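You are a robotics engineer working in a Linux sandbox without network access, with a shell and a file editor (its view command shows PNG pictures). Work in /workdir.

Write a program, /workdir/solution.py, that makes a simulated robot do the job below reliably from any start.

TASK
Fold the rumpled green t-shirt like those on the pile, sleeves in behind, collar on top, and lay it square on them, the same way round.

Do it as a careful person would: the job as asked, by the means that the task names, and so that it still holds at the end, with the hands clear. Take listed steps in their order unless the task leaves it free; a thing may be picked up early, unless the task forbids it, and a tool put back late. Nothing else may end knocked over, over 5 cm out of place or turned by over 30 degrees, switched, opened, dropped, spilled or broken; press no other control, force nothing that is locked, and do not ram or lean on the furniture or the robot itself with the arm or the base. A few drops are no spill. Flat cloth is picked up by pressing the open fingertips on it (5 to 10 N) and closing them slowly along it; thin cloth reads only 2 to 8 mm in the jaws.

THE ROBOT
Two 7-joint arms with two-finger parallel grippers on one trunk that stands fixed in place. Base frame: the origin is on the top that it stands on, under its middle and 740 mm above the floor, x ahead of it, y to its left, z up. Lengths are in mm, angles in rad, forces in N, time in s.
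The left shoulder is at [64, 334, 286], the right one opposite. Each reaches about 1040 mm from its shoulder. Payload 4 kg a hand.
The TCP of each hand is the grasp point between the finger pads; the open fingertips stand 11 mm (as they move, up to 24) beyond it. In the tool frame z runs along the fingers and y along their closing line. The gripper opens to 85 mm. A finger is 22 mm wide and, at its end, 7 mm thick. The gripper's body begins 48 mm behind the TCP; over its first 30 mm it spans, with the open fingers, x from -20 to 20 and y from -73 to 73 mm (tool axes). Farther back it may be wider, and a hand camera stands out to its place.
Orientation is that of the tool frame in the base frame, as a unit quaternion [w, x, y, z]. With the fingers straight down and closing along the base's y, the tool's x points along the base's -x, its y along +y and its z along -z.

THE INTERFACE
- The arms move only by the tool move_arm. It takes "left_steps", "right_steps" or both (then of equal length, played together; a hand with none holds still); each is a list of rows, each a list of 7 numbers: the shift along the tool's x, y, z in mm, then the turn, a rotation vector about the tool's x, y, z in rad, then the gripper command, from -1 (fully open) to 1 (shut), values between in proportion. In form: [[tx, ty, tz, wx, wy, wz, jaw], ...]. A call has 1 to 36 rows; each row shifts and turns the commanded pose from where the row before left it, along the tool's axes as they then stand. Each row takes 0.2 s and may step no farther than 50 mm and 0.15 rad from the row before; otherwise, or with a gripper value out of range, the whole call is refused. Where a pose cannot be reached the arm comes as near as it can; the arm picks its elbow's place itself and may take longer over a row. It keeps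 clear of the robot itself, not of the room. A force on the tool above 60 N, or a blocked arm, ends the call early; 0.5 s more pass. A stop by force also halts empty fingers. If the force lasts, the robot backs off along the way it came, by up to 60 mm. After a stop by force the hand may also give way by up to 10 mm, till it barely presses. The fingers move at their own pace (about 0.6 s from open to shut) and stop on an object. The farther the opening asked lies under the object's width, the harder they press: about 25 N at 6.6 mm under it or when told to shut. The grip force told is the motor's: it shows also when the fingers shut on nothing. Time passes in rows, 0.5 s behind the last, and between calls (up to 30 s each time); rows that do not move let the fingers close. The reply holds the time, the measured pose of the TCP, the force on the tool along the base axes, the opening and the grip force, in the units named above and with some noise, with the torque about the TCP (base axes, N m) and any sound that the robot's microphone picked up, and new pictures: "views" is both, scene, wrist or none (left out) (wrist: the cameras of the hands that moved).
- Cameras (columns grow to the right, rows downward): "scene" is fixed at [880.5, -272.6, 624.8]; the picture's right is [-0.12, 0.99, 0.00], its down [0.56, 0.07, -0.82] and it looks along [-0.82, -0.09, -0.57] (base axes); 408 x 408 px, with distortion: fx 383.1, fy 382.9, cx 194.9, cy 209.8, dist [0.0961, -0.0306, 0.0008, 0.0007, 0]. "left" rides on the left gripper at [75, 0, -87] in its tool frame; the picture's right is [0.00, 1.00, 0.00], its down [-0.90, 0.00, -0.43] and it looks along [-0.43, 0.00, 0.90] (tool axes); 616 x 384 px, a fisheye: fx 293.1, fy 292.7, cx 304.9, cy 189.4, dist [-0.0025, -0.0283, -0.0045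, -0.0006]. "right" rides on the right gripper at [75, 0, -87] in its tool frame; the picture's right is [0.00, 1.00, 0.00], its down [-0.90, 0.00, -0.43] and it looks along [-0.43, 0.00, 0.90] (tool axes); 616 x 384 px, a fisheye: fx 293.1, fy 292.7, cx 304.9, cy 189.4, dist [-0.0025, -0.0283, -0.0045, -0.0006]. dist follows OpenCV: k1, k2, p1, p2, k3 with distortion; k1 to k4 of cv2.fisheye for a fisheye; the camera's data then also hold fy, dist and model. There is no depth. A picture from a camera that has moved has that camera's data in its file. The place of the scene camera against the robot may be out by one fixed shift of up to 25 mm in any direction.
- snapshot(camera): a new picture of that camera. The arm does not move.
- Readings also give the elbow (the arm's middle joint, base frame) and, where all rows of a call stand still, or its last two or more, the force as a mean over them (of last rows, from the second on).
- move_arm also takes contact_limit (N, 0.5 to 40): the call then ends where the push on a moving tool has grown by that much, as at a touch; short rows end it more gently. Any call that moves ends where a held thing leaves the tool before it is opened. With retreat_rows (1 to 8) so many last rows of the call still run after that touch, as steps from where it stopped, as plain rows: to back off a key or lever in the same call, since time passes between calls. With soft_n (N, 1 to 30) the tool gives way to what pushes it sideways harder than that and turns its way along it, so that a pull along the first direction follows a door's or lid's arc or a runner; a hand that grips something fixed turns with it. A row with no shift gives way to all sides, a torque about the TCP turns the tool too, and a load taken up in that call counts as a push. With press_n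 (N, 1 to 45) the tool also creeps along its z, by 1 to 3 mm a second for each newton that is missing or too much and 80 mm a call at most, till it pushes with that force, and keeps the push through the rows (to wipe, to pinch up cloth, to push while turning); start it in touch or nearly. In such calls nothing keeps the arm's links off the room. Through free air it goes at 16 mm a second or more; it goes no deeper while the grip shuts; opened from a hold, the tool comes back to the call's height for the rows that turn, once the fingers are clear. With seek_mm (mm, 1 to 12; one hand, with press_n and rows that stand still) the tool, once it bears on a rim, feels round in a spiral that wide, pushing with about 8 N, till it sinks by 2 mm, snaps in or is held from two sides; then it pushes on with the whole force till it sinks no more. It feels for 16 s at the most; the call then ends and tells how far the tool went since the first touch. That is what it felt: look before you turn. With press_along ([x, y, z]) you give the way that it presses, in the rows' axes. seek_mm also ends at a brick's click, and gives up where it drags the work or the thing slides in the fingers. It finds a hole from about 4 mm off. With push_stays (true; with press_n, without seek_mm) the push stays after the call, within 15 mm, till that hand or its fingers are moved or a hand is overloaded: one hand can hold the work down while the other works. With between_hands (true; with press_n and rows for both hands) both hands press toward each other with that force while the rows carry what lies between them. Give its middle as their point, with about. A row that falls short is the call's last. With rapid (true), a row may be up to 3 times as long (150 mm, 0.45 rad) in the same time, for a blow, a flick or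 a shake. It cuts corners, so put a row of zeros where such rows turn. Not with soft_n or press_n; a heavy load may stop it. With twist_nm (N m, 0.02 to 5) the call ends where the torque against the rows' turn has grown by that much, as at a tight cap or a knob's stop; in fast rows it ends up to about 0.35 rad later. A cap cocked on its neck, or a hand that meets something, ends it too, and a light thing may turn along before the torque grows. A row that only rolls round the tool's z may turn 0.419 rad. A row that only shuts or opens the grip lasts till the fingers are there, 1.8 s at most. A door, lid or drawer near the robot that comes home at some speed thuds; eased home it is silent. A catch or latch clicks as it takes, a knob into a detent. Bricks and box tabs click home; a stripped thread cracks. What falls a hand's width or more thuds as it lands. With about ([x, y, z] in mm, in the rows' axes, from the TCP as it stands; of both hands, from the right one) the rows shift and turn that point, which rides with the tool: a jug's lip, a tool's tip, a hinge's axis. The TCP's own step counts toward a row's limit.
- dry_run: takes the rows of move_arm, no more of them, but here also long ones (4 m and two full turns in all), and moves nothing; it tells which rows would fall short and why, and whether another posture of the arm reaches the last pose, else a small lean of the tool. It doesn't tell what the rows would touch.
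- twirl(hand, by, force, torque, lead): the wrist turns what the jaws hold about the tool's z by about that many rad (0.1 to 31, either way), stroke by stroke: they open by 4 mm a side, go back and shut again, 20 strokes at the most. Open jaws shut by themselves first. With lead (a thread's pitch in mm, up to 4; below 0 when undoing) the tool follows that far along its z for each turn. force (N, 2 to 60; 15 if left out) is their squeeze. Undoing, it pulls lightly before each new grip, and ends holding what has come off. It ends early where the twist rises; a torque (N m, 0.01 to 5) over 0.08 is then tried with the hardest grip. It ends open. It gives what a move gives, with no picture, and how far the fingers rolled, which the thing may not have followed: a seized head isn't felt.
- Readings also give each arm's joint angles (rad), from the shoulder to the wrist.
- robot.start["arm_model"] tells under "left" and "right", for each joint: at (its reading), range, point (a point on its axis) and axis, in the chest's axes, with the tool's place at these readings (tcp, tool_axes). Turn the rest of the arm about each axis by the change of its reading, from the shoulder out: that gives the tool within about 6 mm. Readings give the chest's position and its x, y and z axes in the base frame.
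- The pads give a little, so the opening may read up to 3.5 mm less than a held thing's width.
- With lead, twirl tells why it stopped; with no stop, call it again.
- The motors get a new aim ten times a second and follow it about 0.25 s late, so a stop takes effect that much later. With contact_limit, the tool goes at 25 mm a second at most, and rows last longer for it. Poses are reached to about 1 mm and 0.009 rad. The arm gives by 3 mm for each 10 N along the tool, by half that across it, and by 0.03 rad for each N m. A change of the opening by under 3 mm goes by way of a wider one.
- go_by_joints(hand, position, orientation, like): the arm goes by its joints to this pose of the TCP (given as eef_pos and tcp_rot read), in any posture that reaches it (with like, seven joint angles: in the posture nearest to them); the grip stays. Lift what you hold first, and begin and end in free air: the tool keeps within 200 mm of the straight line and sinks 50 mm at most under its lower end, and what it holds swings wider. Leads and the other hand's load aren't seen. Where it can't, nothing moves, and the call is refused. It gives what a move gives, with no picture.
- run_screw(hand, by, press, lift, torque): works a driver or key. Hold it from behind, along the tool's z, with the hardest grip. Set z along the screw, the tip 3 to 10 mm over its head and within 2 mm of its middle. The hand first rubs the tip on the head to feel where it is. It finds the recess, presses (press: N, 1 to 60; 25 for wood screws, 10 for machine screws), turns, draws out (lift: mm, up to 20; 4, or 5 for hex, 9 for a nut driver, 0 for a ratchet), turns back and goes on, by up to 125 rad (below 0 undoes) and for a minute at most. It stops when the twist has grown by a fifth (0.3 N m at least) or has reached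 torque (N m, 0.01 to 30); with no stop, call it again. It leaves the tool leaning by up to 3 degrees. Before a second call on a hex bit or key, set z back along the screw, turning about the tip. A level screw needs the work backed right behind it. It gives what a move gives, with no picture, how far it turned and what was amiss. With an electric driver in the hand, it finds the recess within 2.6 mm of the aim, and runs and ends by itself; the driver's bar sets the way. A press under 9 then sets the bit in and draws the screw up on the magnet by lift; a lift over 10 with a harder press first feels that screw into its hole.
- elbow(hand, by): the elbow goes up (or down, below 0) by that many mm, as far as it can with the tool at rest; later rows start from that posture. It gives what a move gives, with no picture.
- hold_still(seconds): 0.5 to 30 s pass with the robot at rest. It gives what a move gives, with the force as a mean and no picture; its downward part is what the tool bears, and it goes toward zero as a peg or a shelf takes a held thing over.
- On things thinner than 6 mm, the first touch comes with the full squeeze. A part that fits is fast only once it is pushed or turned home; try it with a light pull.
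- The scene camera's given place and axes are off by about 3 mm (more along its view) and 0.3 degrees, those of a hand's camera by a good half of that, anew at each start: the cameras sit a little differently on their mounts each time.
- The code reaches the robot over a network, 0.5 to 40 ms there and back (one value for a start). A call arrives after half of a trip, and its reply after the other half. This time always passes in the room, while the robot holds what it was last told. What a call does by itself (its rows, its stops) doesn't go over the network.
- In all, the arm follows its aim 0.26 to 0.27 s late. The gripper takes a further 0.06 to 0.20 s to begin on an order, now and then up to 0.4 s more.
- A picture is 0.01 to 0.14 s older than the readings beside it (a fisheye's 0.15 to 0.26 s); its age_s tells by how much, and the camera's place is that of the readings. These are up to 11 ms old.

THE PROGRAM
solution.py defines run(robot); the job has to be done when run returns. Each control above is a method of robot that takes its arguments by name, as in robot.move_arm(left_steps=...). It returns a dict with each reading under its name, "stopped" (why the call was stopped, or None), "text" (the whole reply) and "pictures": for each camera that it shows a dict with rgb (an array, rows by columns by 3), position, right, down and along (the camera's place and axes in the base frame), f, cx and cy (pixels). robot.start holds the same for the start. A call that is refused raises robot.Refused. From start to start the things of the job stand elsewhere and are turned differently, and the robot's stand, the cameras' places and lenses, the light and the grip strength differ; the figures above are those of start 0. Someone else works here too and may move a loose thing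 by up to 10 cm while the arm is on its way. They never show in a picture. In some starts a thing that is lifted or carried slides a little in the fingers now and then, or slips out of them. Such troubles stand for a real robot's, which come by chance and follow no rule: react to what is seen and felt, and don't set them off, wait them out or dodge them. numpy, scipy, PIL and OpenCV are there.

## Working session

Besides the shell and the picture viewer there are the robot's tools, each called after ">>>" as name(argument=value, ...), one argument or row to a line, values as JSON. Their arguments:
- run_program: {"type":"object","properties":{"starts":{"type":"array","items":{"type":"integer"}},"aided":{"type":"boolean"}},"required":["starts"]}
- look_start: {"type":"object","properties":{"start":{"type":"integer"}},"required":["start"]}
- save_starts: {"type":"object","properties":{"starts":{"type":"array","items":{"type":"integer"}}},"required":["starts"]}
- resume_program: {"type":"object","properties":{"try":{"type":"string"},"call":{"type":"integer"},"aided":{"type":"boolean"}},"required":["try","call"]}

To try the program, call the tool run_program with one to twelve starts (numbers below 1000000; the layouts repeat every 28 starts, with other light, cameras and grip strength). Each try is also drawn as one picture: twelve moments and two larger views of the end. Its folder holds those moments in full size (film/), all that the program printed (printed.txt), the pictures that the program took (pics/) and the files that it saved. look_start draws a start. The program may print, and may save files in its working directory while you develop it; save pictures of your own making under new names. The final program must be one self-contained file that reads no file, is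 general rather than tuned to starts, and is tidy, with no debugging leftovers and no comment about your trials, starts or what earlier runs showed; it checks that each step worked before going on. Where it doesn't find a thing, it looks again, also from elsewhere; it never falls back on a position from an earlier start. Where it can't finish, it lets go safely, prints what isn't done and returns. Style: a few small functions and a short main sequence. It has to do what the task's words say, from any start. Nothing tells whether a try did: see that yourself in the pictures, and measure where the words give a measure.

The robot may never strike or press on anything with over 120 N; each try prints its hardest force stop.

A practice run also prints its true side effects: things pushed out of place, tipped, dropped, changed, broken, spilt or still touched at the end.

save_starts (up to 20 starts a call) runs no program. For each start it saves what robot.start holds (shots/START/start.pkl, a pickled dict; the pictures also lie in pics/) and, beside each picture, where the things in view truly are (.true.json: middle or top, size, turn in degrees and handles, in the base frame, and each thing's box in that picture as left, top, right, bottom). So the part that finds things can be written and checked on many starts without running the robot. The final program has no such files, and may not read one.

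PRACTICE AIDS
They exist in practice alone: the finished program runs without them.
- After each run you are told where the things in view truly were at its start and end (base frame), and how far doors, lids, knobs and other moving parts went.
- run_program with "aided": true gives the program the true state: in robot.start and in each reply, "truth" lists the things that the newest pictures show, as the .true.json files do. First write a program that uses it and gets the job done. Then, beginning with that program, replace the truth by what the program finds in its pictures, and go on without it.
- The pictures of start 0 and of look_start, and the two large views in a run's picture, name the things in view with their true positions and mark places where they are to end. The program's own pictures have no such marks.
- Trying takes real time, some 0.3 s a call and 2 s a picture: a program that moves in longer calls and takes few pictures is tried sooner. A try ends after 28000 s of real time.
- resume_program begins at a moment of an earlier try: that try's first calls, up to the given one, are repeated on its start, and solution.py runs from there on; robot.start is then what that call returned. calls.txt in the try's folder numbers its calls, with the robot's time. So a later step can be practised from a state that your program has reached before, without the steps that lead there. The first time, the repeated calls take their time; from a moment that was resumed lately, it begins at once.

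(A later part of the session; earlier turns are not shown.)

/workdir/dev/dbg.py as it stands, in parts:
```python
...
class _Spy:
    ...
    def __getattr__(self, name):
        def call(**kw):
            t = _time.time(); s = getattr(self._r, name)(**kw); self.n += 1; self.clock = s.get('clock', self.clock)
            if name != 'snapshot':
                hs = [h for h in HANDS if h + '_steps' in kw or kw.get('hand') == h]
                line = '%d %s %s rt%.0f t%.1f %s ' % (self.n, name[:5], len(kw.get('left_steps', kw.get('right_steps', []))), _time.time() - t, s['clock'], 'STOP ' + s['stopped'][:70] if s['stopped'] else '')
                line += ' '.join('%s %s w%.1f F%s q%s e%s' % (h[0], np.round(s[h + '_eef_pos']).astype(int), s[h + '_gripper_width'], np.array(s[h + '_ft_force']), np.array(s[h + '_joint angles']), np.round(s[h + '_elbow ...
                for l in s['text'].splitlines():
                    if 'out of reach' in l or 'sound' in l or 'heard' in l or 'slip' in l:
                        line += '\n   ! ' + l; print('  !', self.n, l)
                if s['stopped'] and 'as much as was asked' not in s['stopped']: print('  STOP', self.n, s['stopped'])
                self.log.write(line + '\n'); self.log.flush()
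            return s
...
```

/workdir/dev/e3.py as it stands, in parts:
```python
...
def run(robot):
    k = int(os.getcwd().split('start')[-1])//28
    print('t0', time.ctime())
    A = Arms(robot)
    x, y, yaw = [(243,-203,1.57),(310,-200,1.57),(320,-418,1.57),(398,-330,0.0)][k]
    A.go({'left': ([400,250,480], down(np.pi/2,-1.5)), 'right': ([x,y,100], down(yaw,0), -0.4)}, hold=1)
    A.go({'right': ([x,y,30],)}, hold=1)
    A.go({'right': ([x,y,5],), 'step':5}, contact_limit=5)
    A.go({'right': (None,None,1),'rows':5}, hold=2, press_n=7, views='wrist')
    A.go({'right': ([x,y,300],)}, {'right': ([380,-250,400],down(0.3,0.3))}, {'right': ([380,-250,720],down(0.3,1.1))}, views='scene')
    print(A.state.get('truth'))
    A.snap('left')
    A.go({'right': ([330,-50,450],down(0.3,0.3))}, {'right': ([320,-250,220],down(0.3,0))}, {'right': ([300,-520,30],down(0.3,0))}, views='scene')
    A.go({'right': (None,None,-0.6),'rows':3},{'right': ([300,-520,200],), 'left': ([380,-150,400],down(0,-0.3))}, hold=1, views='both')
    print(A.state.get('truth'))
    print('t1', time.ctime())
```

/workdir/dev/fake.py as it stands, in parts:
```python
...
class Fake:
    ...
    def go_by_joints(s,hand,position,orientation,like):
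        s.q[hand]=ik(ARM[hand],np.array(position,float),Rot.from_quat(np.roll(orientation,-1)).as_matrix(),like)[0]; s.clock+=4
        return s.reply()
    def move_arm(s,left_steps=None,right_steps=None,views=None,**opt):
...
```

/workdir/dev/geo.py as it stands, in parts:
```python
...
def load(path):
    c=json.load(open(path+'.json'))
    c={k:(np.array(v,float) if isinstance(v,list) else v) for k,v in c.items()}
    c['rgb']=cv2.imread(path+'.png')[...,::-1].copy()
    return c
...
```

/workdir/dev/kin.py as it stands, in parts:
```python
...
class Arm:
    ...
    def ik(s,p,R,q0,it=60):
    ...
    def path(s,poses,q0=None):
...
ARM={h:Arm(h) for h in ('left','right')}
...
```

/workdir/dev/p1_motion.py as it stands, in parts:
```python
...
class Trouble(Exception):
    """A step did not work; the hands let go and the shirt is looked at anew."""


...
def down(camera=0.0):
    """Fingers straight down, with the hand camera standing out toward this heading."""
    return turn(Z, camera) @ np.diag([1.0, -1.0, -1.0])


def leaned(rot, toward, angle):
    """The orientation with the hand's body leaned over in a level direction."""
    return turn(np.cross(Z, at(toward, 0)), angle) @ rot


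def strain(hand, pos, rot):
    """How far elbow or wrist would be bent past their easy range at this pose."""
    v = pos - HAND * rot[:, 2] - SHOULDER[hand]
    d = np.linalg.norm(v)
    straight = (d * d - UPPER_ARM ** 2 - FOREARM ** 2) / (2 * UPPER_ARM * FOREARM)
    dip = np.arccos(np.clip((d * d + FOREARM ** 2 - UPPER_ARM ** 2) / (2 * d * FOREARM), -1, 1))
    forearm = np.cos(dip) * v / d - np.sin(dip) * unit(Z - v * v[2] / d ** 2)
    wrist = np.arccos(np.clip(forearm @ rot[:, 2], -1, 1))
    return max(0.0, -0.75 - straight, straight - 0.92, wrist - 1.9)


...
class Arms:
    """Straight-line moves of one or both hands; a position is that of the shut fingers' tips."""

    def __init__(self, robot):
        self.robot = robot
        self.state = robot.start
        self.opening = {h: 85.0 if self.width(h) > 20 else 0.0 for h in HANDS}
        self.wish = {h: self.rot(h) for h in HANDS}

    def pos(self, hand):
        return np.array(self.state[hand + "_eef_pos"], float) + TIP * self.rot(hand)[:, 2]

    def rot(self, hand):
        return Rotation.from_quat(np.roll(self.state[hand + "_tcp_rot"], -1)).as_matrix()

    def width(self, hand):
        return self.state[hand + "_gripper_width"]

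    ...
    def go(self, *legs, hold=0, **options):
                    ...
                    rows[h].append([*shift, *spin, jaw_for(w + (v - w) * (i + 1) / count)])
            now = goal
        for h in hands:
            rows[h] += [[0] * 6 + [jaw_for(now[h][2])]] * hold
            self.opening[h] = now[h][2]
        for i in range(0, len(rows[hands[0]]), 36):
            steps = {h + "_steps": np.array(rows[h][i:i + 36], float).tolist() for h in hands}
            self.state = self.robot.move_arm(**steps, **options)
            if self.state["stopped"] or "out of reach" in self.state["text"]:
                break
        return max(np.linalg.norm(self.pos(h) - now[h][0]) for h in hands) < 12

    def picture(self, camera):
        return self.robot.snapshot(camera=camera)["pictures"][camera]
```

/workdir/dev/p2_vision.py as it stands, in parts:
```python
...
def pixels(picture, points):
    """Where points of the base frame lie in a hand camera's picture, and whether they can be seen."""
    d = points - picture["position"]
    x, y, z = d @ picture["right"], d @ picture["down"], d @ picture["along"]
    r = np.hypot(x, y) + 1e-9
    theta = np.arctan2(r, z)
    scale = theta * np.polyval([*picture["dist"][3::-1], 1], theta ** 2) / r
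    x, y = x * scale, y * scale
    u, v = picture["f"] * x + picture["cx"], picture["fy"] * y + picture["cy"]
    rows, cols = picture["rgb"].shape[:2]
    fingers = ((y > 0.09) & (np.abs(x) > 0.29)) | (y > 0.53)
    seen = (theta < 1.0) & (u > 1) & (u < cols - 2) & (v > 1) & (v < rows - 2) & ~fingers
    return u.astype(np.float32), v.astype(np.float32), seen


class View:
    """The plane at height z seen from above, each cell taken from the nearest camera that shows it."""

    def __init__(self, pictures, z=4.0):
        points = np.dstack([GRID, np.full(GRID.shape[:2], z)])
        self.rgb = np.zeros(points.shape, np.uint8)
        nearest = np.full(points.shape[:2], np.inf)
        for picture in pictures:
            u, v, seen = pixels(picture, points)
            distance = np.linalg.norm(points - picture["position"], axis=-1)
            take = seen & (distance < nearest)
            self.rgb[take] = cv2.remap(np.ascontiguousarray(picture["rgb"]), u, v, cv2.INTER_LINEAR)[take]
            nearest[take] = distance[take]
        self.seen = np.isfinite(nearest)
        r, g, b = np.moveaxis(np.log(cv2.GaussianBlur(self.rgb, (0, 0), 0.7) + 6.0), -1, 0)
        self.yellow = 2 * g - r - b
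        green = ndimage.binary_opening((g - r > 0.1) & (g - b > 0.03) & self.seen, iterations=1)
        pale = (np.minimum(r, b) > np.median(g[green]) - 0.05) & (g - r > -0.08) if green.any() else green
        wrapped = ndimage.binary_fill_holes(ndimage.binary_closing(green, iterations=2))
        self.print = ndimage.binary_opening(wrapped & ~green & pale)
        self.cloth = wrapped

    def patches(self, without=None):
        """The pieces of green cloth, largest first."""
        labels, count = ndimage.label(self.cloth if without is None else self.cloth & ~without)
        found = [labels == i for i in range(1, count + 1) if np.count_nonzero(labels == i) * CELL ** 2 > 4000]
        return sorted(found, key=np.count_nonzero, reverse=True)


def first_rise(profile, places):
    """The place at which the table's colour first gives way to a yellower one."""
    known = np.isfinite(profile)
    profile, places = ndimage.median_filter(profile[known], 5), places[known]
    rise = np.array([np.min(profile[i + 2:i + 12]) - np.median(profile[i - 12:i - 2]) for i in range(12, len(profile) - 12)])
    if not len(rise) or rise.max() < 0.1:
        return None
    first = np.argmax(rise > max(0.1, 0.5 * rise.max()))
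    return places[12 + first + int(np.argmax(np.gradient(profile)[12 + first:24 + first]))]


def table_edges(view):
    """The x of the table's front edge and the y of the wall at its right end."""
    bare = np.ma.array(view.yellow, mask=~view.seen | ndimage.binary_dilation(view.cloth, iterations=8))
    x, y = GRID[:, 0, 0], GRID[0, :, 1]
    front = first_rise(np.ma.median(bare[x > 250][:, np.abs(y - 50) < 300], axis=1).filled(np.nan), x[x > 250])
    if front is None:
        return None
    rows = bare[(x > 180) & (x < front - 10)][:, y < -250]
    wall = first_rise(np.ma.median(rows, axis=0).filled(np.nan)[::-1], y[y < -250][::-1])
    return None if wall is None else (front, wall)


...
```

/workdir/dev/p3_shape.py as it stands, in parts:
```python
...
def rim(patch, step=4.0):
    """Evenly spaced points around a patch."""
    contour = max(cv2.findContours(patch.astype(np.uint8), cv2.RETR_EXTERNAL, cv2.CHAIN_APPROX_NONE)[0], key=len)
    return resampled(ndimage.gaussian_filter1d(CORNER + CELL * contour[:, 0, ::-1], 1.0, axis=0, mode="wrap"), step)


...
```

View /tmp/a.png

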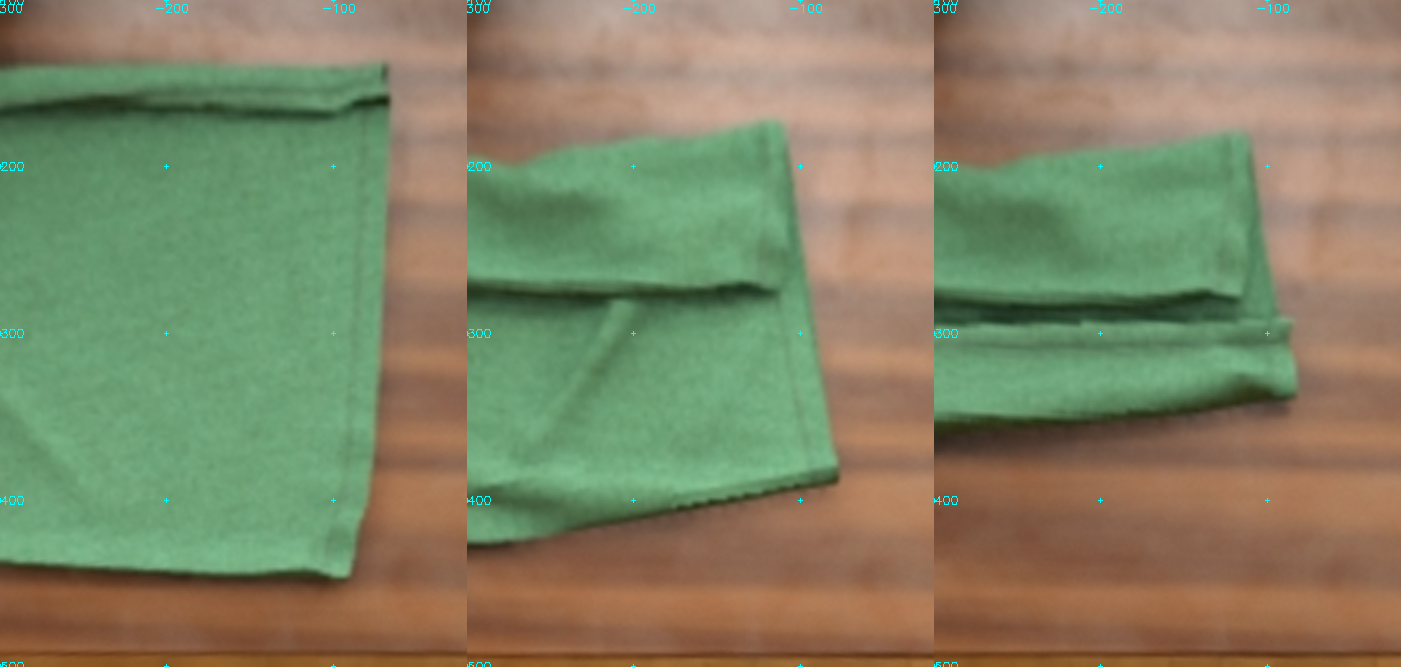

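View /tmp/b.png

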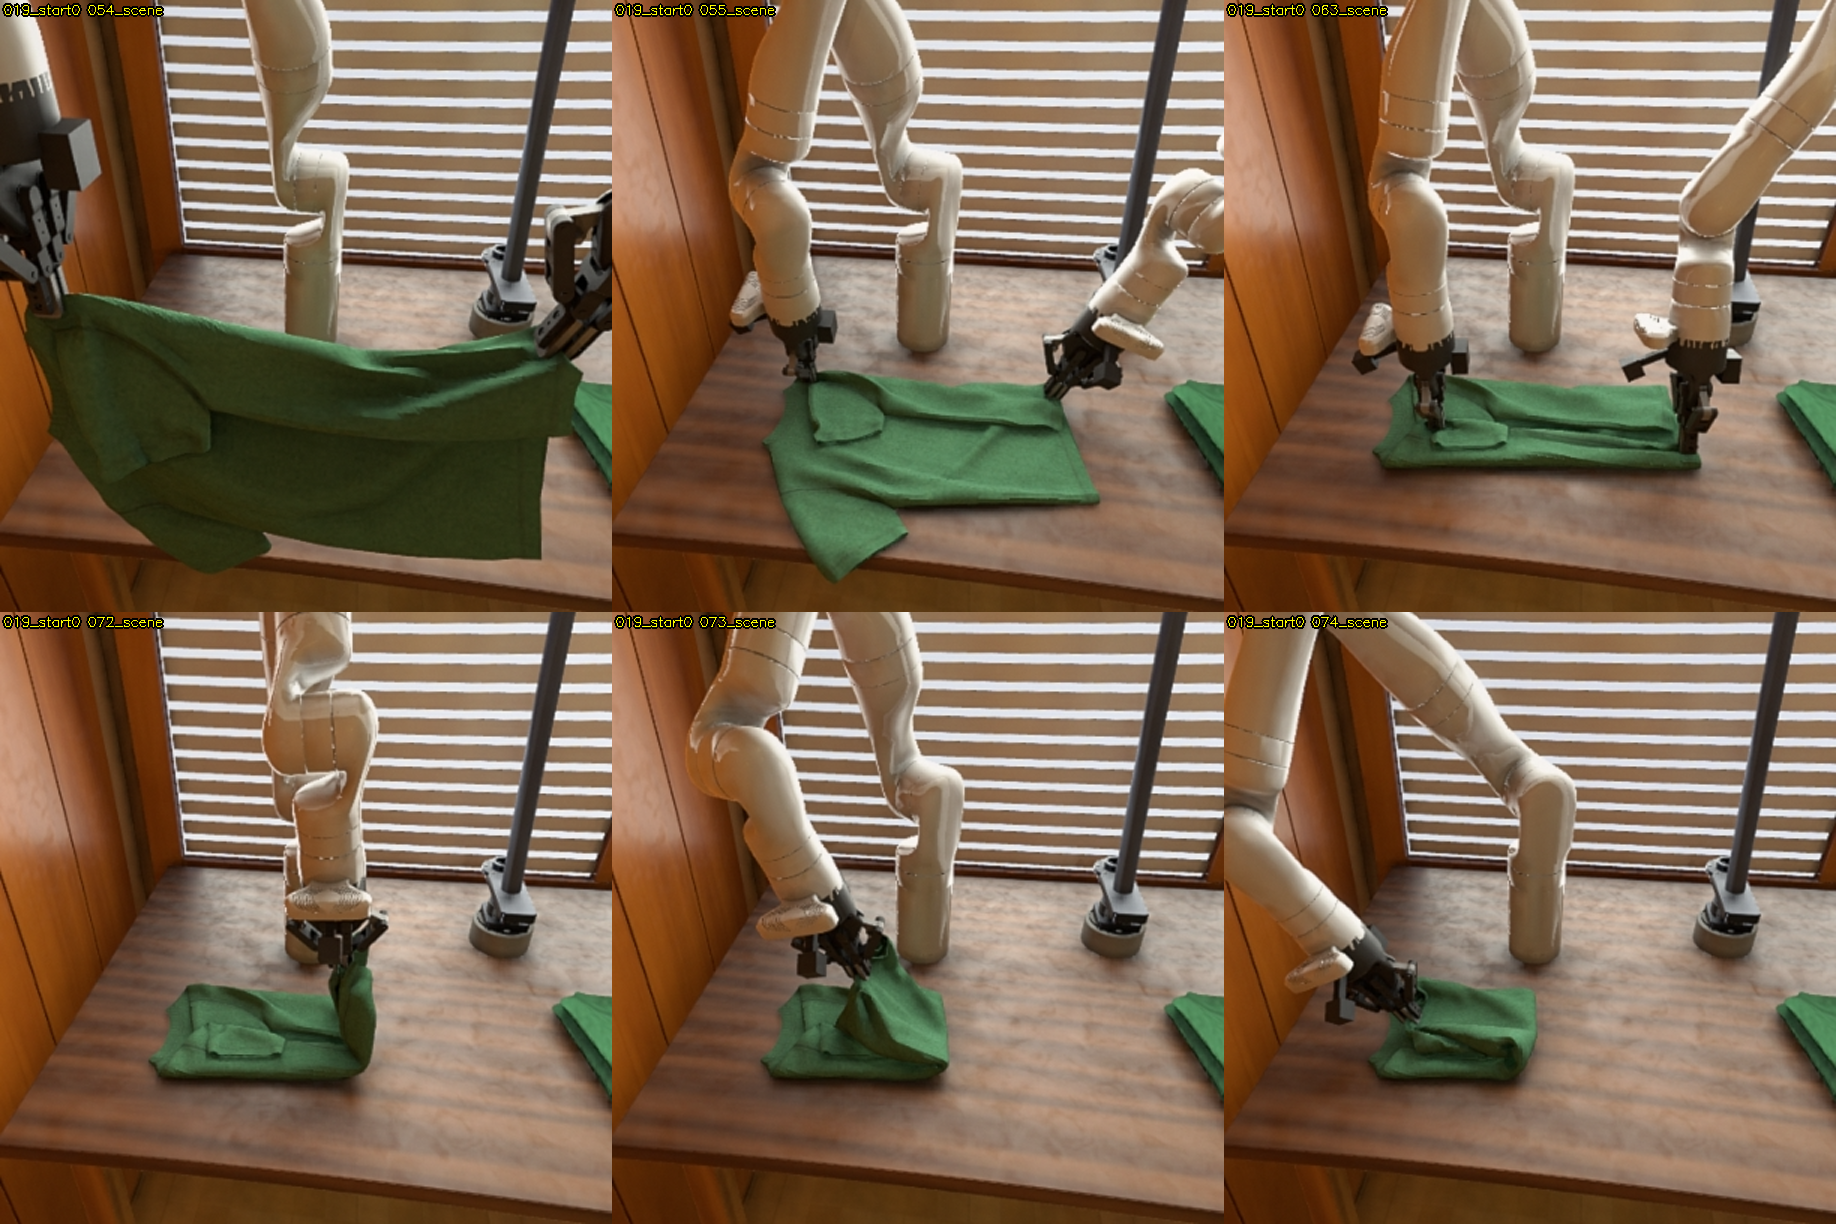

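```bash
cd /workdir; mkdir -p dev/old; cp dev/p1_motion.py dev/p2_vision.py dev/p3_shape.py dev/dbg.py dev/old/
cat > dev/main.py <<'E'
"""Spread a rumpled t-shirt, fold it like those on the pile and lay it on them."""
from collections import namedtuple

import cv2
import numpy as np
from scipy import ndimage
from scipy.spatial.transform import Rotation

HANDS = ("left", "right")
SHOULDER = {"left": np.array([60.0, 330.0, 286.0]), "right": np.array([60.0, -330.0, 286.0])}
UPPER_ARM, FOREARM, HAND, TIP = 421.0, 314.0, 334.0, 24.0
X, Y, Z = np.eye(3)

CELL = 2.0
CORNER = np.array([-100.0, -900.0])
GRID = CORNER + CELL * np.stack(np.mgrid[:400, :900], -1)

# The shirt's outline, measured along it from the hem and across it from its middle.
HALF_OUTLINE = np.array([(0, 160), (268, 154), (260, 190), (338, 240), (378, 192), (404, 138), (434, 51)], float)
SHIRT_LENGTH, PRINT_PLACE = 434.0, (305.0, 0.0)
PILE_HEIGHT = 42.0

# The fingers close along `way`. With a tilt the inner finger stays on `point` and the outer one sweeps the edge in.
Grip = namedtuple("Grip", "point way opening tilt")
Packet = namedtuple("Packet", "middle toward_collar patch")


class Trouble(Exception):
    """A step did not work; the hands let go and the shirt is looked at anew."""


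# Geometry

def unit(v):
    return np.asarray(v, float) / max(np.linalg.norm(v), 1e-9)


def at(xy, z):
    return np.array([xy[0], xy[1], z], float)


def turn(axis, angle):
    return Rotation.from_rotvec(unit(axis) * angle).as_matrix()


def heading(angle):
    return np.array([np.cos(angle), np.sin(angle)])


def angle_of(v):
    return np.arctan2(v[1], v[0])


def wrap(angle):
    return (angle + np.pi) % (2 * np.pi) - np.pi


def down(camera=0.0):
    """Fingers straight down, with the hand camera standing out toward this heading."""
    return turn(Z, camera) @ np.diag([1.0, -1.0, -1.0])


def leaned(rot, toward, angle):
    """The orientation with the hand's body leaned over in a level direction."""
    return turn(np.cross(Z, at(toward, 0)), angle) @ rot


def strain(hand, pos, rot):
    """How far elbow or wrist would be bent past their easy range at this pose."""
    v = pos - HAND * rot[:, 2] - SHOULDER[hand]
    d = np.linalg.norm(v)
    straight = (d * d - UPPER_ARM ** 2 - FOREARM ** 2) / (2 * UPPER_ARM * FOREARM)
    dip = np.arccos(np.clip((d * d + FOREARM ** 2 - UPPER_ARM ** 2) / (2 * d * FOREARM), -1, 1))
    forearm = np.cos(dip) * v / d - np.sin(dip) * unit(Z - v * v[2] / d ** 2)
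    wrist = np.arccos(np.clip(forearm @ rot[:, 2], -1, 1))
    return max(0.0, -0.77 - straight, straight - 0.92, wrist - 1.9)


def reachable(hand, pos, rot):
    """The orientation, leaned as little as the arm needs: back for far places, outward for near ones."""
    options = (leaned(rot, way, angle) for angle in np.arange(0, 1.3, 0.02) for way in (SHOULDER[hand] - pos, X))
    return next((r for r in options if strain(hand, pos, r) == 0), rot)


# Moving

class Arms:
    """Straight-line moves of one or both hands; a position is that of the shut fingers' tips."""

    def __init__(self, robot):
        self.robot = robot
        self.state = robot.start
        self.opening = {h: 85.0 for h in HANDS}
        self.wish = {h: self.rot(h) for h in HANDS}

    def pos(self, hand):
        return np.array(self.state[hand + "_eef_pos"], float) + TIP * self.rot(hand)[:, 2]

    def rot(self, hand):
        return Rotation.from_quat(np.roll(self.state[hand + "_tcp_rot"], -1)).as_matrix()

    def width(self, hand):
        return self.state[hand + "_gripper_width"]

    def holding(self):
        return [h for h in HANDS if self.opening[h] == 0 and self.width(h) > 0.8]

    def rows(self, legs, hold):
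        """The rows for these legs. Each maps hands to (position, orientation, opening); None stays as it is."""
        hands = [h for h in HANDS if any(h in leg for leg in legs)]
        now = {h: (self.pos(h), self.rot(h), self.opening[h]) for h in hands}
        rows = {h: [] for h in hands}
        for leg in legs:
            goal, count = dict(now), leg.get("rows", 1)
            for h in set(leg) & set(HANDS):
                pos, rot, opening = (*leg[h], None, None)[:3]
                self.wish[h] = self.wish[h] if rot is None else rot
                self.opening[h] = self.opening[h] if opening is None else opening
                pose = now[h][:2] if pos is None else (np.array(pos, float), reachable(h, np.array(pos), self.wish[h]))
                goal[h] = (*pose, self.opening[h])
                count = max(count, np.linalg.norm(pose[0] - now[h][0]) / leg.get("step", 46),
                            Rotation.from_matrix(now[h][1].T @ pose[1]).magnitude() / 0.148)
            count = int(np.ceil(count))
            for h in hands:
                (p, r, w), (q, s, v) = now[h], goal[h]
                spin = Rotation.from_matrix(r.T @ s).as_rotvec() / count
                swing = TIP * (Z - Rotation.from_rotvec(spin).apply(Z))
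                for i in range(count):
                    shift = (r @ Rotation.from_rotvec(spin * i).as_matrix()).T @ (q - p) / count + swing
                    rows[h].append([*shift, *spin, 1 - 2 * (w + (v - w) * (i + 1) / count) / 85])
            now = goal
        return {h: np.array(rows[h] + [[0] * 6 + rows[h][-1][6:]] * hold) for h in hands}

    def go(self, *legs, hold=0, **options):
        """Plays the legs; a stop that was not asked for is trouble."""
        rows = self.rows(legs, hold)
        for i in range(0, max(map(len, rows.values())), 36):
            self.state = self.robot.move_arm(**{h + "_steps": r[i:i + 36].tolist() for h, r in rows.items()}, **options)
            if "contact_limit" in options:
                break
            if self.state["stopped"] or "out of reach" in self.state["text"]:
                raise Trouble(self.state["stopped"] or "a place was out of reach")

    def carry(self, *legs, **options):
        """Like go, and checks that the cloth is still in the fingers."""
        self.go(*legs, **options)
        if len(self.holding()) < sum(self.opening[h] == 0 for h in HANDS):
            raise Trouble("the cloth slipped out of the fingers")

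    def straighten(self, hand):
        """Brings an elbow that has wandered to the side back over the line from shoulder to wrist."""
        joints = self.state[hand + "_joint angles"]
        if joints[1] < 0 or abs(joints[2]) > 0.7:
            swing = angle_of(self.pos(hand) - SHOULDER[hand]) * (1 if hand == "right" else -1)
            self.state = self.robot.go_by_joints(hand=hand, position=list(self.state[hand + "_eef_pos"]),
                                                 orientation=list(self.state[hand + "_tcp_rot"]),
                                                 like=[float(swing), 0.4, 0, 1.0, 0, 1.8, -float(swing)])


def pinch(arms, grips, cameras):
    """Presses the open fingers on the cloth and closes them slowly; each camera stands out near its heading."""
    above, onto, shut = {}, {}, {"rows": 8}
    for h, (point, way, opening, tilt) in grips.items():
        camera = cameras[h] + wrap(2 * (angle_of(way) + np.pi / 2 - cameras[h])) / 2
        start = point + way * (opening / 2 if tilt else 0)
        above[h] = (at(start, 70), leaned(down(camera), way, tilt), opening)
        onto[h] = (at(start, 5 + tilt * opening / 2),)
    halfway = {h: ((arms.pos(h) + above[h][0]) / 2, down(cameras[h] / 2)) for h in grips}
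    arms.go(halfway, above, onto)
    for h, (point, way, opening, tilt) in grips.items():
        shut[h] = (arms.pos(h) + at(point - onto[h][0][:2], -tilt * opening / 4), None, 0)
    arms.go({**{h: (None,) for h in grips}, "rows": 4}, shut, hold=1, press_n=7)
    if len(arms.holding()) < len(grips):
        raise Trouble("the fingers shut on nothing")


def release(arms, wipe):
    """Opens the fingers, strokes the held end down and lifts the hands."""
    hands = [h for h in HANDS if arms.opening[h] == 0]
    arms.go({h: (None, None, 26) for h in hands}, hold=1)
    arms.go({h: (arms.pos(h) + at(wipe, 6),) for h in hands}, {h: (arms.pos(h) + at(wipe, 90),) for h in hands})


# Seeing

def pixels(picture, points):
    """Where points of the base frame lie in a hand camera's picture, and whether they can be seen."""
    d = points - picture["position"]
    x, y, z = d @ picture["right"], d @ picture["down"], d @ picture["along"]
    r = np.hypot(x, y) + 1e-9
    theta = np.arctan2(r, z)
    scale = theta * np.polyval([*picture["dist"][3::-1], 1], theta ** 2) / r
    x, y = x * scale, y * scale
    u, v = picture["f"] * x + picture["cx"], picture["fy"] * y + picture["cy"]
    rows, cols = picture["rgb"].shape[:2]
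    fingers = ((y > 0.09) & (np.abs(x) > 0.29)) | (y > 0.53)
    seen = (theta < 1.0) & (u > 1) & (u < cols - 2) & (v > 1) & (v < rows - 2) & ~fingers
    return u.astype(np.float32), v.astype(np.float32), seen


class View:
    """The plane at height z seen from above, each cell taken from the nearest camera that shows it."""

    def __init__(self, pictures, z=5.0):
        points = np.dstack([GRID, np.full(GRID.shape[:2], z)])
        self.rgb = np.zeros(points.shape, np.uint8)
        nearest = np.full(points.shape[:2], np.inf)
        for picture in pictures:
            u, v, seen = pixels(picture, points)
            distance = np.linalg.norm(points - picture["position"], axis=-1)
            take = seen & (distance < nearest)
            self.rgb[take] = cv2.remap(np.ascontiguousarray(picture["rgb"]), u, v, cv2.INTER_LINEAR)[take]
            nearest[take] = distance[take]
        self.seen = np.isfinite(nearest)
        r, g, b = np.moveaxis(np.log(cv2.GaussianBlur(self.rgb, (0, 0), 0.7) + 6.0), -1, 0)
        self.yellow = 2 * g - r - b
        green = ndimage.binary_opening((g - r > 0.1) & (g - b > 0.03) & self.seen)
        if not green.any():
            raise Trouble("no green cloth is in view")
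        self.pale = ndimage.binary_opening((np.minimum(r, b) > np.median(g[green]) - 0.05) & (g - r > -0.12) & ~green)
        self.cloth = ndimage.binary_fill_holes(ndimage.binary_closing(green, iterations=2))

    def patches(self, without=False):
        """The pieces of green cloth, largest first."""
        labels, count = ndimage.label(self.cloth & ~np.asarray(without))
        found = [labels == i for i in range(1, count + 1) if area(labels == i) > 8000]
        return sorted(found, key=area, reverse=True)


def area(patch):
    return np.count_nonzero(patch) * CELL ** 2


def sample(image, points):
    cells = np.clip(np.rint((points - CORNER) / CELL).astype(int), 0, np.array(image.shape[:2]) - 1)
    return image[cells[..., 0], cells[..., 1]]


def depth_in(patch):
    """How far each cell lies inside the patch's rim; below zero outside."""
    return CELL * (ndimage.distance_transform_edt(patch) - ndimage.distance_transform_edt(~patch))


def resampled(polygon, step):
    closed = np.vstack([polygon, polygon[:1]])
    run_ = np.r_[0, np.cumsum(np.linalg.norm(np.diff(closed, axis=0), axis=1))]
    return np.stack([np.interp(np.arange(0, run_[-1], step), run_, closed[:, i]) for i in (0, 1)], -1)


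def rim(patch):
    """Evenly spaced points around a patch."""
    contour = max(cv2.findContours(patch.astype(np.uint8), cv2.RETR_EXTERNAL, cv2.CHAIN_APPROX_NONE)[0], key=len)
    return resampled(ndimage.gaussian_filter1d(CORNER + CELL * contour[:, 0, ::-1], 1.0, axis=0, mode="wrap"), 2.0)


def first_rise(profile, places):
    """The place at which the table's colour first gives way to a yellower one."""
    known = np.isfinite(profile)
    profile, places = ndimage.median_filter(profile[known], 5), places[known]
    rise = np.array([profile[i + 2:i + 12].min() - np.median(profile[i - 12:i - 2]) for i in range(12, len(profile) - 12)])
    if not len(rise) or rise.max() < 0.1:
        raise Trouble("the table's edges are not in view")
    first = np.argmax(rise > max(0.1, 0.5 * rise.max()))
    return places[12 + first + int(np.argmax(np.gradient(profile)[12 + first:24 + first]))]


def table_edges(view):
    """The x of the table's front edge and the y of the wall at its right end."""
    bare = np.ma.array(view.yellow, mask=~view.seen | ndimage.binary_dilation(view.cloth, iterations=8))
    x, y = GRID[:, 0, 0], GRID[0, :, 1]
    front = first_rise(np.ma.median(bare[x > 250][:, np.abs(y - 50) < 300], axis=1).filled(np.nan), x[x > 250])
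    rows = bare[(x > 180) & (x < front - 10)][:, y < -250]
    return front, first_rise(np.ma.median(rows, axis=0).filled(np.nan)[::-1], y[y < -250][::-1])


def print_on(view, patch):
    """The cells of the pale print that lie within a patch's hull."""
    hull = np.zeros(patch.shape, np.uint8)
    cv2.fillConvexPoly(hull, cv2.convexHull(np.argwhere(patch)[:, ::-1].astype(np.int32)), 1)
    return view.pale & ndimage.binary_erosion(hull, iterations=8)


def find_packet(view):
    """The folded shirt in view that lies print up."""
    patch = max(view.patches(), key=lambda p: area(print_on(view, p)) * (area(p) < 70000), default=None)
    if patch is None or area(print_on(view, patch)) < 400:
        raise Trouble("the pile is not in view")
    middle, size, degrees = cv2.minAreaRect(GRID[patch].astype(np.float32))
    along = heading(np.radians(degrees) + (np.pi / 2 if size[0] < size[1] else 0))
    if (GRID[print_on(view, patch)].mean(0) - middle) @ along > 0:
        along = -along
    return Packet(np.array(middle), along, patch)


def outline(folds):
    """The outline of the shirt with none, the near one or both of its sides folded in."""
    points = np.vstack([HALF_OUTLINE, HALF_OUTLINE[::-1] * (1, -1)])
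    points[:, 1] = np.clip(points[:, 1], -90 if folds > 0 else -999, 90 if folds > 1 else 999)
    return resampled(points, 12.0)


def axes(angle):
    """The directions along and across a shirt; across is away from the robot when the collar is to its left."""
    return np.array([heading(angle), heading(angle - np.pi / 2)])


class Shirt:
    """The shirt as it lies: its patch, and the pose in which its outline best follows the patch's rim."""

    def __init__(self, view, patch, folds):
        self.patch, self.rim, self.depth = patch, rim(patch), depth_in(patch)
        self.print = GRID[view.pale & patch & (self.depth > 12)]
        self.face_up = len(self.print) * CELL ** 2 > 800
        self.misses = np.minimum(np.abs(self.depth), 20) + 0.1 * np.clip(self.depth, 0, 100)
        self.outline = outline(folds)
        angles = np.pi / 2 + np.arange(-0.6, 0.61, 0.1) if folds else np.arange(0, 6.28, 0.1)
        coarse = sorted((self.fit(GRID[patch].mean(0), a, 96, 8) for a in angles), key=lambda c: c[0])[:6]
        fine = (self.fit(p, a + d, 10, 2) for _, a, p in coarse for d in np.arange(-0.06, 0.07, 0.015))
        self.miss, self.angle, centre = min(fine, key=lambda c: c[0])
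        self.along, self.across = axes(self.angle)
        self.origin = centre - self.outline.mean(0) @ axes(self.angle)

    def fit(self, centre, angle, reach, step):
        middle = self.outline.mean(0)
        shifts = centre + np.stack(np.mgrid[-reach:reach + 1:step, -reach:reach + 1:step], -1).reshape(-1, 2)
        costs = sample(self.misses, shifts[:, None] + (self.outline - middle) @ axes(angle)).mean(1)
        if self.face_up:
            off = np.linalg.norm(shifts + (PRINT_PLACE - middle) @ axes(angle) - self.print.mean(0), axis=1)
            costs += 0.05 * np.clip(off - 35, 0, 200)
        return costs.min(), angle, shifts[costs.argmin()]

    def place(self, v, u):
        return self.origin + v * self.along + u * self.across

    def local(self, points):
        return (points - self.origin) @ axes(self.angle).T

    def ends(self, u):
        """Where the cloth begins and ends along the line at this distance from its middle."""
        return self.span(1, u)

    def sides(self, v):
        """Where the cloth begins and ends across the line at this distance from its hem."""
        return self.span(0, v)

    def span(self, axis, value):
        points = self.local(GRID[self.patch])
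        found = points[np.abs(points[:, axis] - value) < 6, 1 - axis]
        if not len(found):
            raise Trouble("the shirt does not lie as its outline says")
        return found.min(), found.max()

    def nearest(self, point, depth, front):
        """The nearest place that is this deep in the cloth and on the table."""
        points = GRID[(self.depth >= depth) & (GRID[..., 0] < front - 34)]
        return points[np.argmin(np.linalg.norm(points - point, axis=1))]

    def corner(self, tip, depth=34):
        """A grip on a corner or lobe of the rim."""
        near = GRID[self.patch & (np.linalg.norm(GRID - tip, axis=-1) < 60)]
        way = unit(tip - near.mean(0))
        return Grip(tip - depth * way, way, depth + 10, 0.1)


class Table:
    """The table's edges, the pile, and the y of the middle of the free place where the shirt is worked."""

    def __init__(self, pictures):
        self.front, self.wall = table_edges(View(pictures))
        self.pile = find_packet(View(pictures, PILE_HEIGHT))
        self.taken = ndimage.binary_dilation(self.pile.patch, iterations=12)
        self.y = max(min(-60.0, GRID[self.pile.patch][:, 1].min() - 300), self.wall + 340)
        self.near = max(self.front - 350, 75.0)


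def look(arms, left, right):
    """Pictures from both hands, held high over these two y."""
    rot = leaned(down(), X, 0.12)
    goal = {"left": ((440, left, 400), rot, 85), "right": ((450, right, 400), rot, 85)}
    arms.go({h: ((arms.pos(h) + goal[h][0]) / 2, down(camera_heading(arms, h) / 2)) for h in HANDS}, goal, hold=1, views="wrist")
    pictures = [arms.state["pictures"][h] for h in HANDS]
    for h in HANDS:
        arms.straighten(h)
    return pictures


def camera_heading(arms, hand):
    """The heading of the hand's camera, counted from straight ahead the way that the wrist has turned."""
    rough = arms.state[hand + "_joint angles"][6] + angle_of(arms.pos(hand) - SHOULDER[hand]) * (-1 if hand == "left" else 1)
    return rough + wrap(angle_of(arms.rot(hand)[:, 0]) - rough)


def find_shirt(arms, table, folds):
    view = View(look(arms, table.y + 150, table.y - 150))
    patches = view.patches(without=table.taken)
    if not patches:
        raise Trouble("the shirt is not in view")
    return Shirt(view, patches[0], folds)


# Spreading

def drag_out(arms, table, shirt):
    """Lifts the heap by its most outstanding tip and draws it out along the table."""
    points = shirt.rim[shirt.rim[:, 0] < table.front - 25]
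    arm = points - GRID[shirt.patch].mean(0)
    grip = shirt.corner(points[np.argmax(np.linalg.norm(arm, axis=1) + 0.2 * arm[:, 1])])
    pinch(arms, {"right": grip}, {"right": 0})
    x = table.front - 190
    arms.carry({"right": (at(grip.point + (30, 0), 150),), "left": ((440, table.y + 480, 400),)},
               {"right": ((400, table.y - 190, 520), down())}, views="scene")
    arms.carry({"right": ((x + 40, table.y - 100, 300),)}, {"right": ((x, table.y + 220, 14),)})
    release(arms, (0, 20))


def lay_inward(arms, table, left_x, right_x, shift=0):
    """Lifts the shirt between both hands, draws its top edge taut and lays it in over the table's edge."""
    line = arms.pos("left") - arms.pos("right")
    span = np.linalg.norm(line)
    rots = {h: turn(Z, np.pi / 2 - angle_of(line)) @ arms.wish[h] for h in HANDS}

    def both(x, z, skew=0):
        return {h: ((x + s * skew / 2, table.y + shift + s * span / 2, z), rots[h]) for h, s in zip(HANDS, (1, -1))}

    arms.carry({h: (arms.pos(h) + (10, 0, 100),) for h in HANDS}, both(table.front - 30, 380))
    span += 140
    arms.carry({**both(table.front - 30, 380), "step": 5}, contact_limit=2.5, views="scene")
    span = np.linalg.norm(arms.pos("left") - arms.pos("right")) - 2
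    x, skew = (left_x + right_x) / 2, left_x - right_x
    span = np.sqrt(span ** 2 - skew ** 2)
    arms.carry(both(table.front + 35, 370, skew), both(table.front + 35, 200, skew),
               both(table.front - 130, 75, skew), both(x, 12, skew))


def open_out(arms, table, shirt):
    """Spreads the drawn-out shirt between the tip that it was drawn by and the corner that stands out beside it."""
    points = shirt.rim[shirt.rim[:, 0] < table.front - 15]
    tip = points[np.argmax(points[:, 1])]
    along, across = axes(angle_of(tip - GRID[shirt.patch].mean(0)))
    distance = np.linalg.norm(points - tip, axis=1)
    corner = points[np.argmax(np.abs((points - tip) @ across) - np.maximum(np.abs(distance - 300) - 60, 0))]
    pinch(arms, {"left": shirt.corner(tip), "right": shirt.corner(corner)}, {"left": 0, "right": 0})
    lay_inward(arms, table, table.near - 30, table.near + 10, -20)
    release(arms, (-15, 0))


def turn_over(arms, table, shirt):
    """Takes the far side by shoulder and hem and lays the shirt down again, flatter and on its other face."""
    points = shirt.rim[(shirt.rim[:, 0] < table.front - 15) & (shirt.local(shirt.rim)[:, 0] < 130)]
    corner = points[np.argmax(points @ (shirt.across - shirt.along))]
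    shoulder = shirt.nearest(shirt.place(385, 140), 16, table.front)
    pinch(arms, {"left": Grip(shoulder, shirt.across, 40, 0), "right": shirt.corner(corner, 30)},
          {"left": np.pi / 2, "right": 0})
    lay_inward(arms, table, table.near + 15, table.near, -20)
    release(arms, (-25, 0))


# Folding

def fold_near_side(arms, table, shirt):
    """Lifts the face-up shirt on its far fold line, so that this side falls behind, and lays it face down."""
    u = shirt.sides(40)[1] - 76
    grips = {"left": Grip(shirt.place(shirt.ends(88)[1] - 15, 88), shirt.across, 40, 0),
             "right": Grip(shirt.place(shirt.ends(u)[0] + 34, u), -shirt.along, 44, 0.1)}
    pinch(arms, grips, {"left": np.pi / 2, "right": 0})
    lay_inward(arms, table, table.front - 282, table.front - 278)
    release(arms, (-25, 0))


def fold_far_side(arms, table, shirt):
    """Lays the far side and its sleeve over the face-down shirt."""
    places = np.arange(40, 380, 20.0)
    near = np.polyfit(places, [shirt.sides(v)[0] for v in places], 1)
    hinge = shirt.place(0, np.polyval(near, 0) + 174)
    outward = axes(angle_of(shirt.place(420, np.polyval(near, 420) + 192) - hinge))[1]
    u = shirt.sides(40)[1]
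    hem = shirt.place(shirt.ends(u - 20)[0] + 16, u - 26)
    points = shirt.local(shirt.rim[shirt.rim[:, 0] < table.front - 28])
    points = points[(points[:, 0] > 330) & (points[:, 1] < 215)]
    sleeve = shirt.place(*points[np.argmax(points[:, 1] + points[:, 0])] - (18, 0))
    pinch(arms, {"left": Grip(sleeve, shirt.across, 36, 0), "right": Grip(hem, shirt.across, 34, 0.1)},
          {"left": np.pi / 2, "right": -np.pi / 2})
    held, rots = {"left": sleeve - 16 * outward, "right": hem}, dict(arms.wish)
    radius = {h: (held[h] - hinge) @ outward for h in HANDS}
    arms.carry(*({"step": 30, **{h: (at(held[h] - outward * radius[h] * (1 - np.cos(a)), 12 + 0.8 * radius[h] * np.sin(a)),
                                     leaned(rots[h], -outward, 0.08 * a)) for h in HANDS}}
                 for a in np.linspace(0.6, np.pi, 6)))
    release(arms, -35 * outward)


def find_pile(arms, table):
    y = table.pile.middle[1]
    return find_packet(View(look(arms, y, min(y - 300, 0))[:1], PILE_HEIGHT))


def abreast(middle, angle, z, span, lean):
    """Both hands side by side across the heading, their cameras facing away from each other."""
    along, across = axes(angle)
    return {h: (at(middle - s * across * span / 2, z), leaned(down(angle + s * np.pi / 2), along, lean))
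            for h, s in zip(HANDS, (1, -1))}


def drape(arms, pile, middle, angle, span):
    """Lifts the strip by its shoulders, lays its hem half on the pile and the collar half back over it."""
    out = angle_of(-pile.toward_collar)

    def over(s, z, lean=0.2):
        return {**abreast(pile.middle + s * heading(out), out, PILE_HEIGHT + z, span, lean), "step": 30}

    arms.carry(abreast(middle + (20, 0), angle, 120, span, 0.1), abreast(middle + (70, 0), angle, 450, span, 0), views="scene")
    goal = pile.middle - 92 * heading(out)
    arms.carry(*({**abreast(middle + (70, 0) + f * (goal - middle - (70, 0)), angle + f * (out - angle), 460, span, 0.2 * f), "step": 30}
                 for f in np.linspace(0.25, 1, 4)), over(-92, 408), hold=3, views="both")
    arms.carry(over(-70, 372), over(105, 200), views="both")
    arms.carry(over(60, 150), over(-20, 85), over(-72, 24), views="scene")


def lay_on_pile(arms, table, shirt):
    """Takes the folded strip by both shoulders and lays it, folded in half, on the pile."""
    pile = find_pile(arms, table)
    u, span = np.mean(shirt.sides(380)), 136
    v = np.mean([shirt.ends(u + s * span / 2)[1] for s in (1, -1)]) - 38
    middle = shirt.place(v, u)
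    spots = abreast(middle, shirt.angle, 0, span, 0)
    arms.go(abreast(middle + (90, 0), 0, 330, 260, 0), abreast(middle + (40, 0), shirt.angle / 2, 240, 190, 0),
            abreast(middle, shirt.angle, 150, span, 0))
    pinch(arms, {h: Grip(spots[h][0][:2], shirt.along, 50, 0.15) for h in HANDS}, {"left": np.pi, "right": 0})
    drape(arms, pile, middle, shirt.angle, span)
    release(arms, 45 * pile.toward_collar)


def let_go(arms, table):
    """Lays down on the free part of the table what is still held, and raises the open hands."""
    held = arms.holding()
    if held:
        shift = (table.front - 240, table.y) - np.mean([arms.pos(h)[:2] for h in held], axis=0)
        arms.go({h: (at(arms.pos(h)[:2] + shift, 30),) for h in held})
    arms.go({h: (None, None, 40) for h in HANDS}, hold=1)
    arms.go({h: (at(arms.pos(h), max(arms.pos(h)[2], 130)),) for h in HANDS})


def next_step(shirt, last):
    """The step that suits the shirt as it lies."""
    if last is fold_far_side and shirt.miss < 9:
        return lay_on_pile
    if last is fold_near_side and shirt.miss < 10:
        return fold_far_side
    if last is drag_out:
        return open_out
    if shirt.miss < 14 and area(shirt.patch) > 85000 and shirt.along[1] > 0.7:
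        return fold_near_side if shirt.face_up and shirt.miss < 8.5 and last is turn_over else turn_over
    return drag_out


def run(robot):
    arms = Arms(robot)
    table = Table(look(arms, 300, -150))
    last = None
    for _ in range(10):
        try:
            shirt = find_shirt(arms, table, {fold_near_side: 1, fold_far_side: 2}.get(last, 0))
            step = next_step(shirt, last)
            step(arms, table, shirt)
            last = step
            if step is lay_on_pile:
                find_pile(arms, table)
                return
        except Trouble as trouble:
            print("Starting the step again:", trouble)
            let_go(arms, table)
E
python3 - <<'E'
import sys; sys.path.insert(0,'/workdir/dev')
from kin import *
exec(open('/workdir/dev/main.py').read())
import pickle
np.set_printoptions(precision=2,suppress=True,linewidth=200)
for s in (0,1,3,21,26):
    S=pickle.load(open(f'/workdir/shots/{s}/start.pkl','rb'))
    class R: start=S
    A=Arms(R)
    for h in HANDS: print(s,h,np.array(S[h+'_joint angles']),camera_heading(A,h),angle_of(A.pos(h)-SHOULDER[h]))
for h in HANDS:
    for cam in (-1,0,1):
        print(h,cam,ARM[h].ik(np.array([450,SHOULDER[h][1]+200,400.]),down(cam),[0,.4,0,1,0,1.8,0])[0])
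E
```

```text
0 left [ 0.74  0.67 -0.16  1.02  0.1   1.45  2.27] 3.141592653589793 -0.8158767684105951
0 right [-0.29  0.35  0.44  1.47 -0.15  1.36 -2.4 ] -3.141592653589793 -0.593415018034668
1 left [ 0.4   0.66 -0.31  1.02  0.19  1.49  2.48] 3.141592653589793 -0.5464070886649978
1 right [ 0.66  0.52  1.12  1.5  -0.47  1.42 -2.65] -3.1415926535897927 -0.04102895834816969
3 left [ 0.67  0.49 -0.01  1.02  0.01  1.63  2.46] 3.141594653589793 -0.6783146457297433
3 right [-1.75 -0.47 -1.06  2.12 -0.43  1.3  -2.28] -3.1415906535897933 -0.12541853164740907
21 left [ 0.7   0.5   0.04  1.02 -0.02  1.62  2.48] 3.141592653589793 -0.6818362475149491
21 right [-2.23 -0.84 -1.32  1.68 -0.81  1.68 -2.24] -3.1415926535897927 0.03791530911242613
26 left [ 0.58  0.45 -0.08  1.1   0.04  1.6   2.48] 3.141592653589793 -0.6345211309360882
26 right [-2.37 -0.83 -1.04  1.7  -0.73  1.86 -1.87] -3.141592653589793 -0.19654179740333744
left -1 [-0.52  0.3  -0.07  1.2   0.02  1.64  1.46]
left 0 [-0.41  0.3   0.1   1.2  -0.03  1.64  0.5 ]
left 1 [-0.3   0.3   0.27  1.21 -0.08  1.64 -0.45]
right -1 [ 0.51  0.3   0.06  1.2  -0.02  1.64 -1.46]
right 0 [ 0.4   0.3  -0.11  1.2   0.03  1.64 -0.5 ]
right 1 [ 0.29  0.32 -0.28  1.19  0.09  1.64  0.45]
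```

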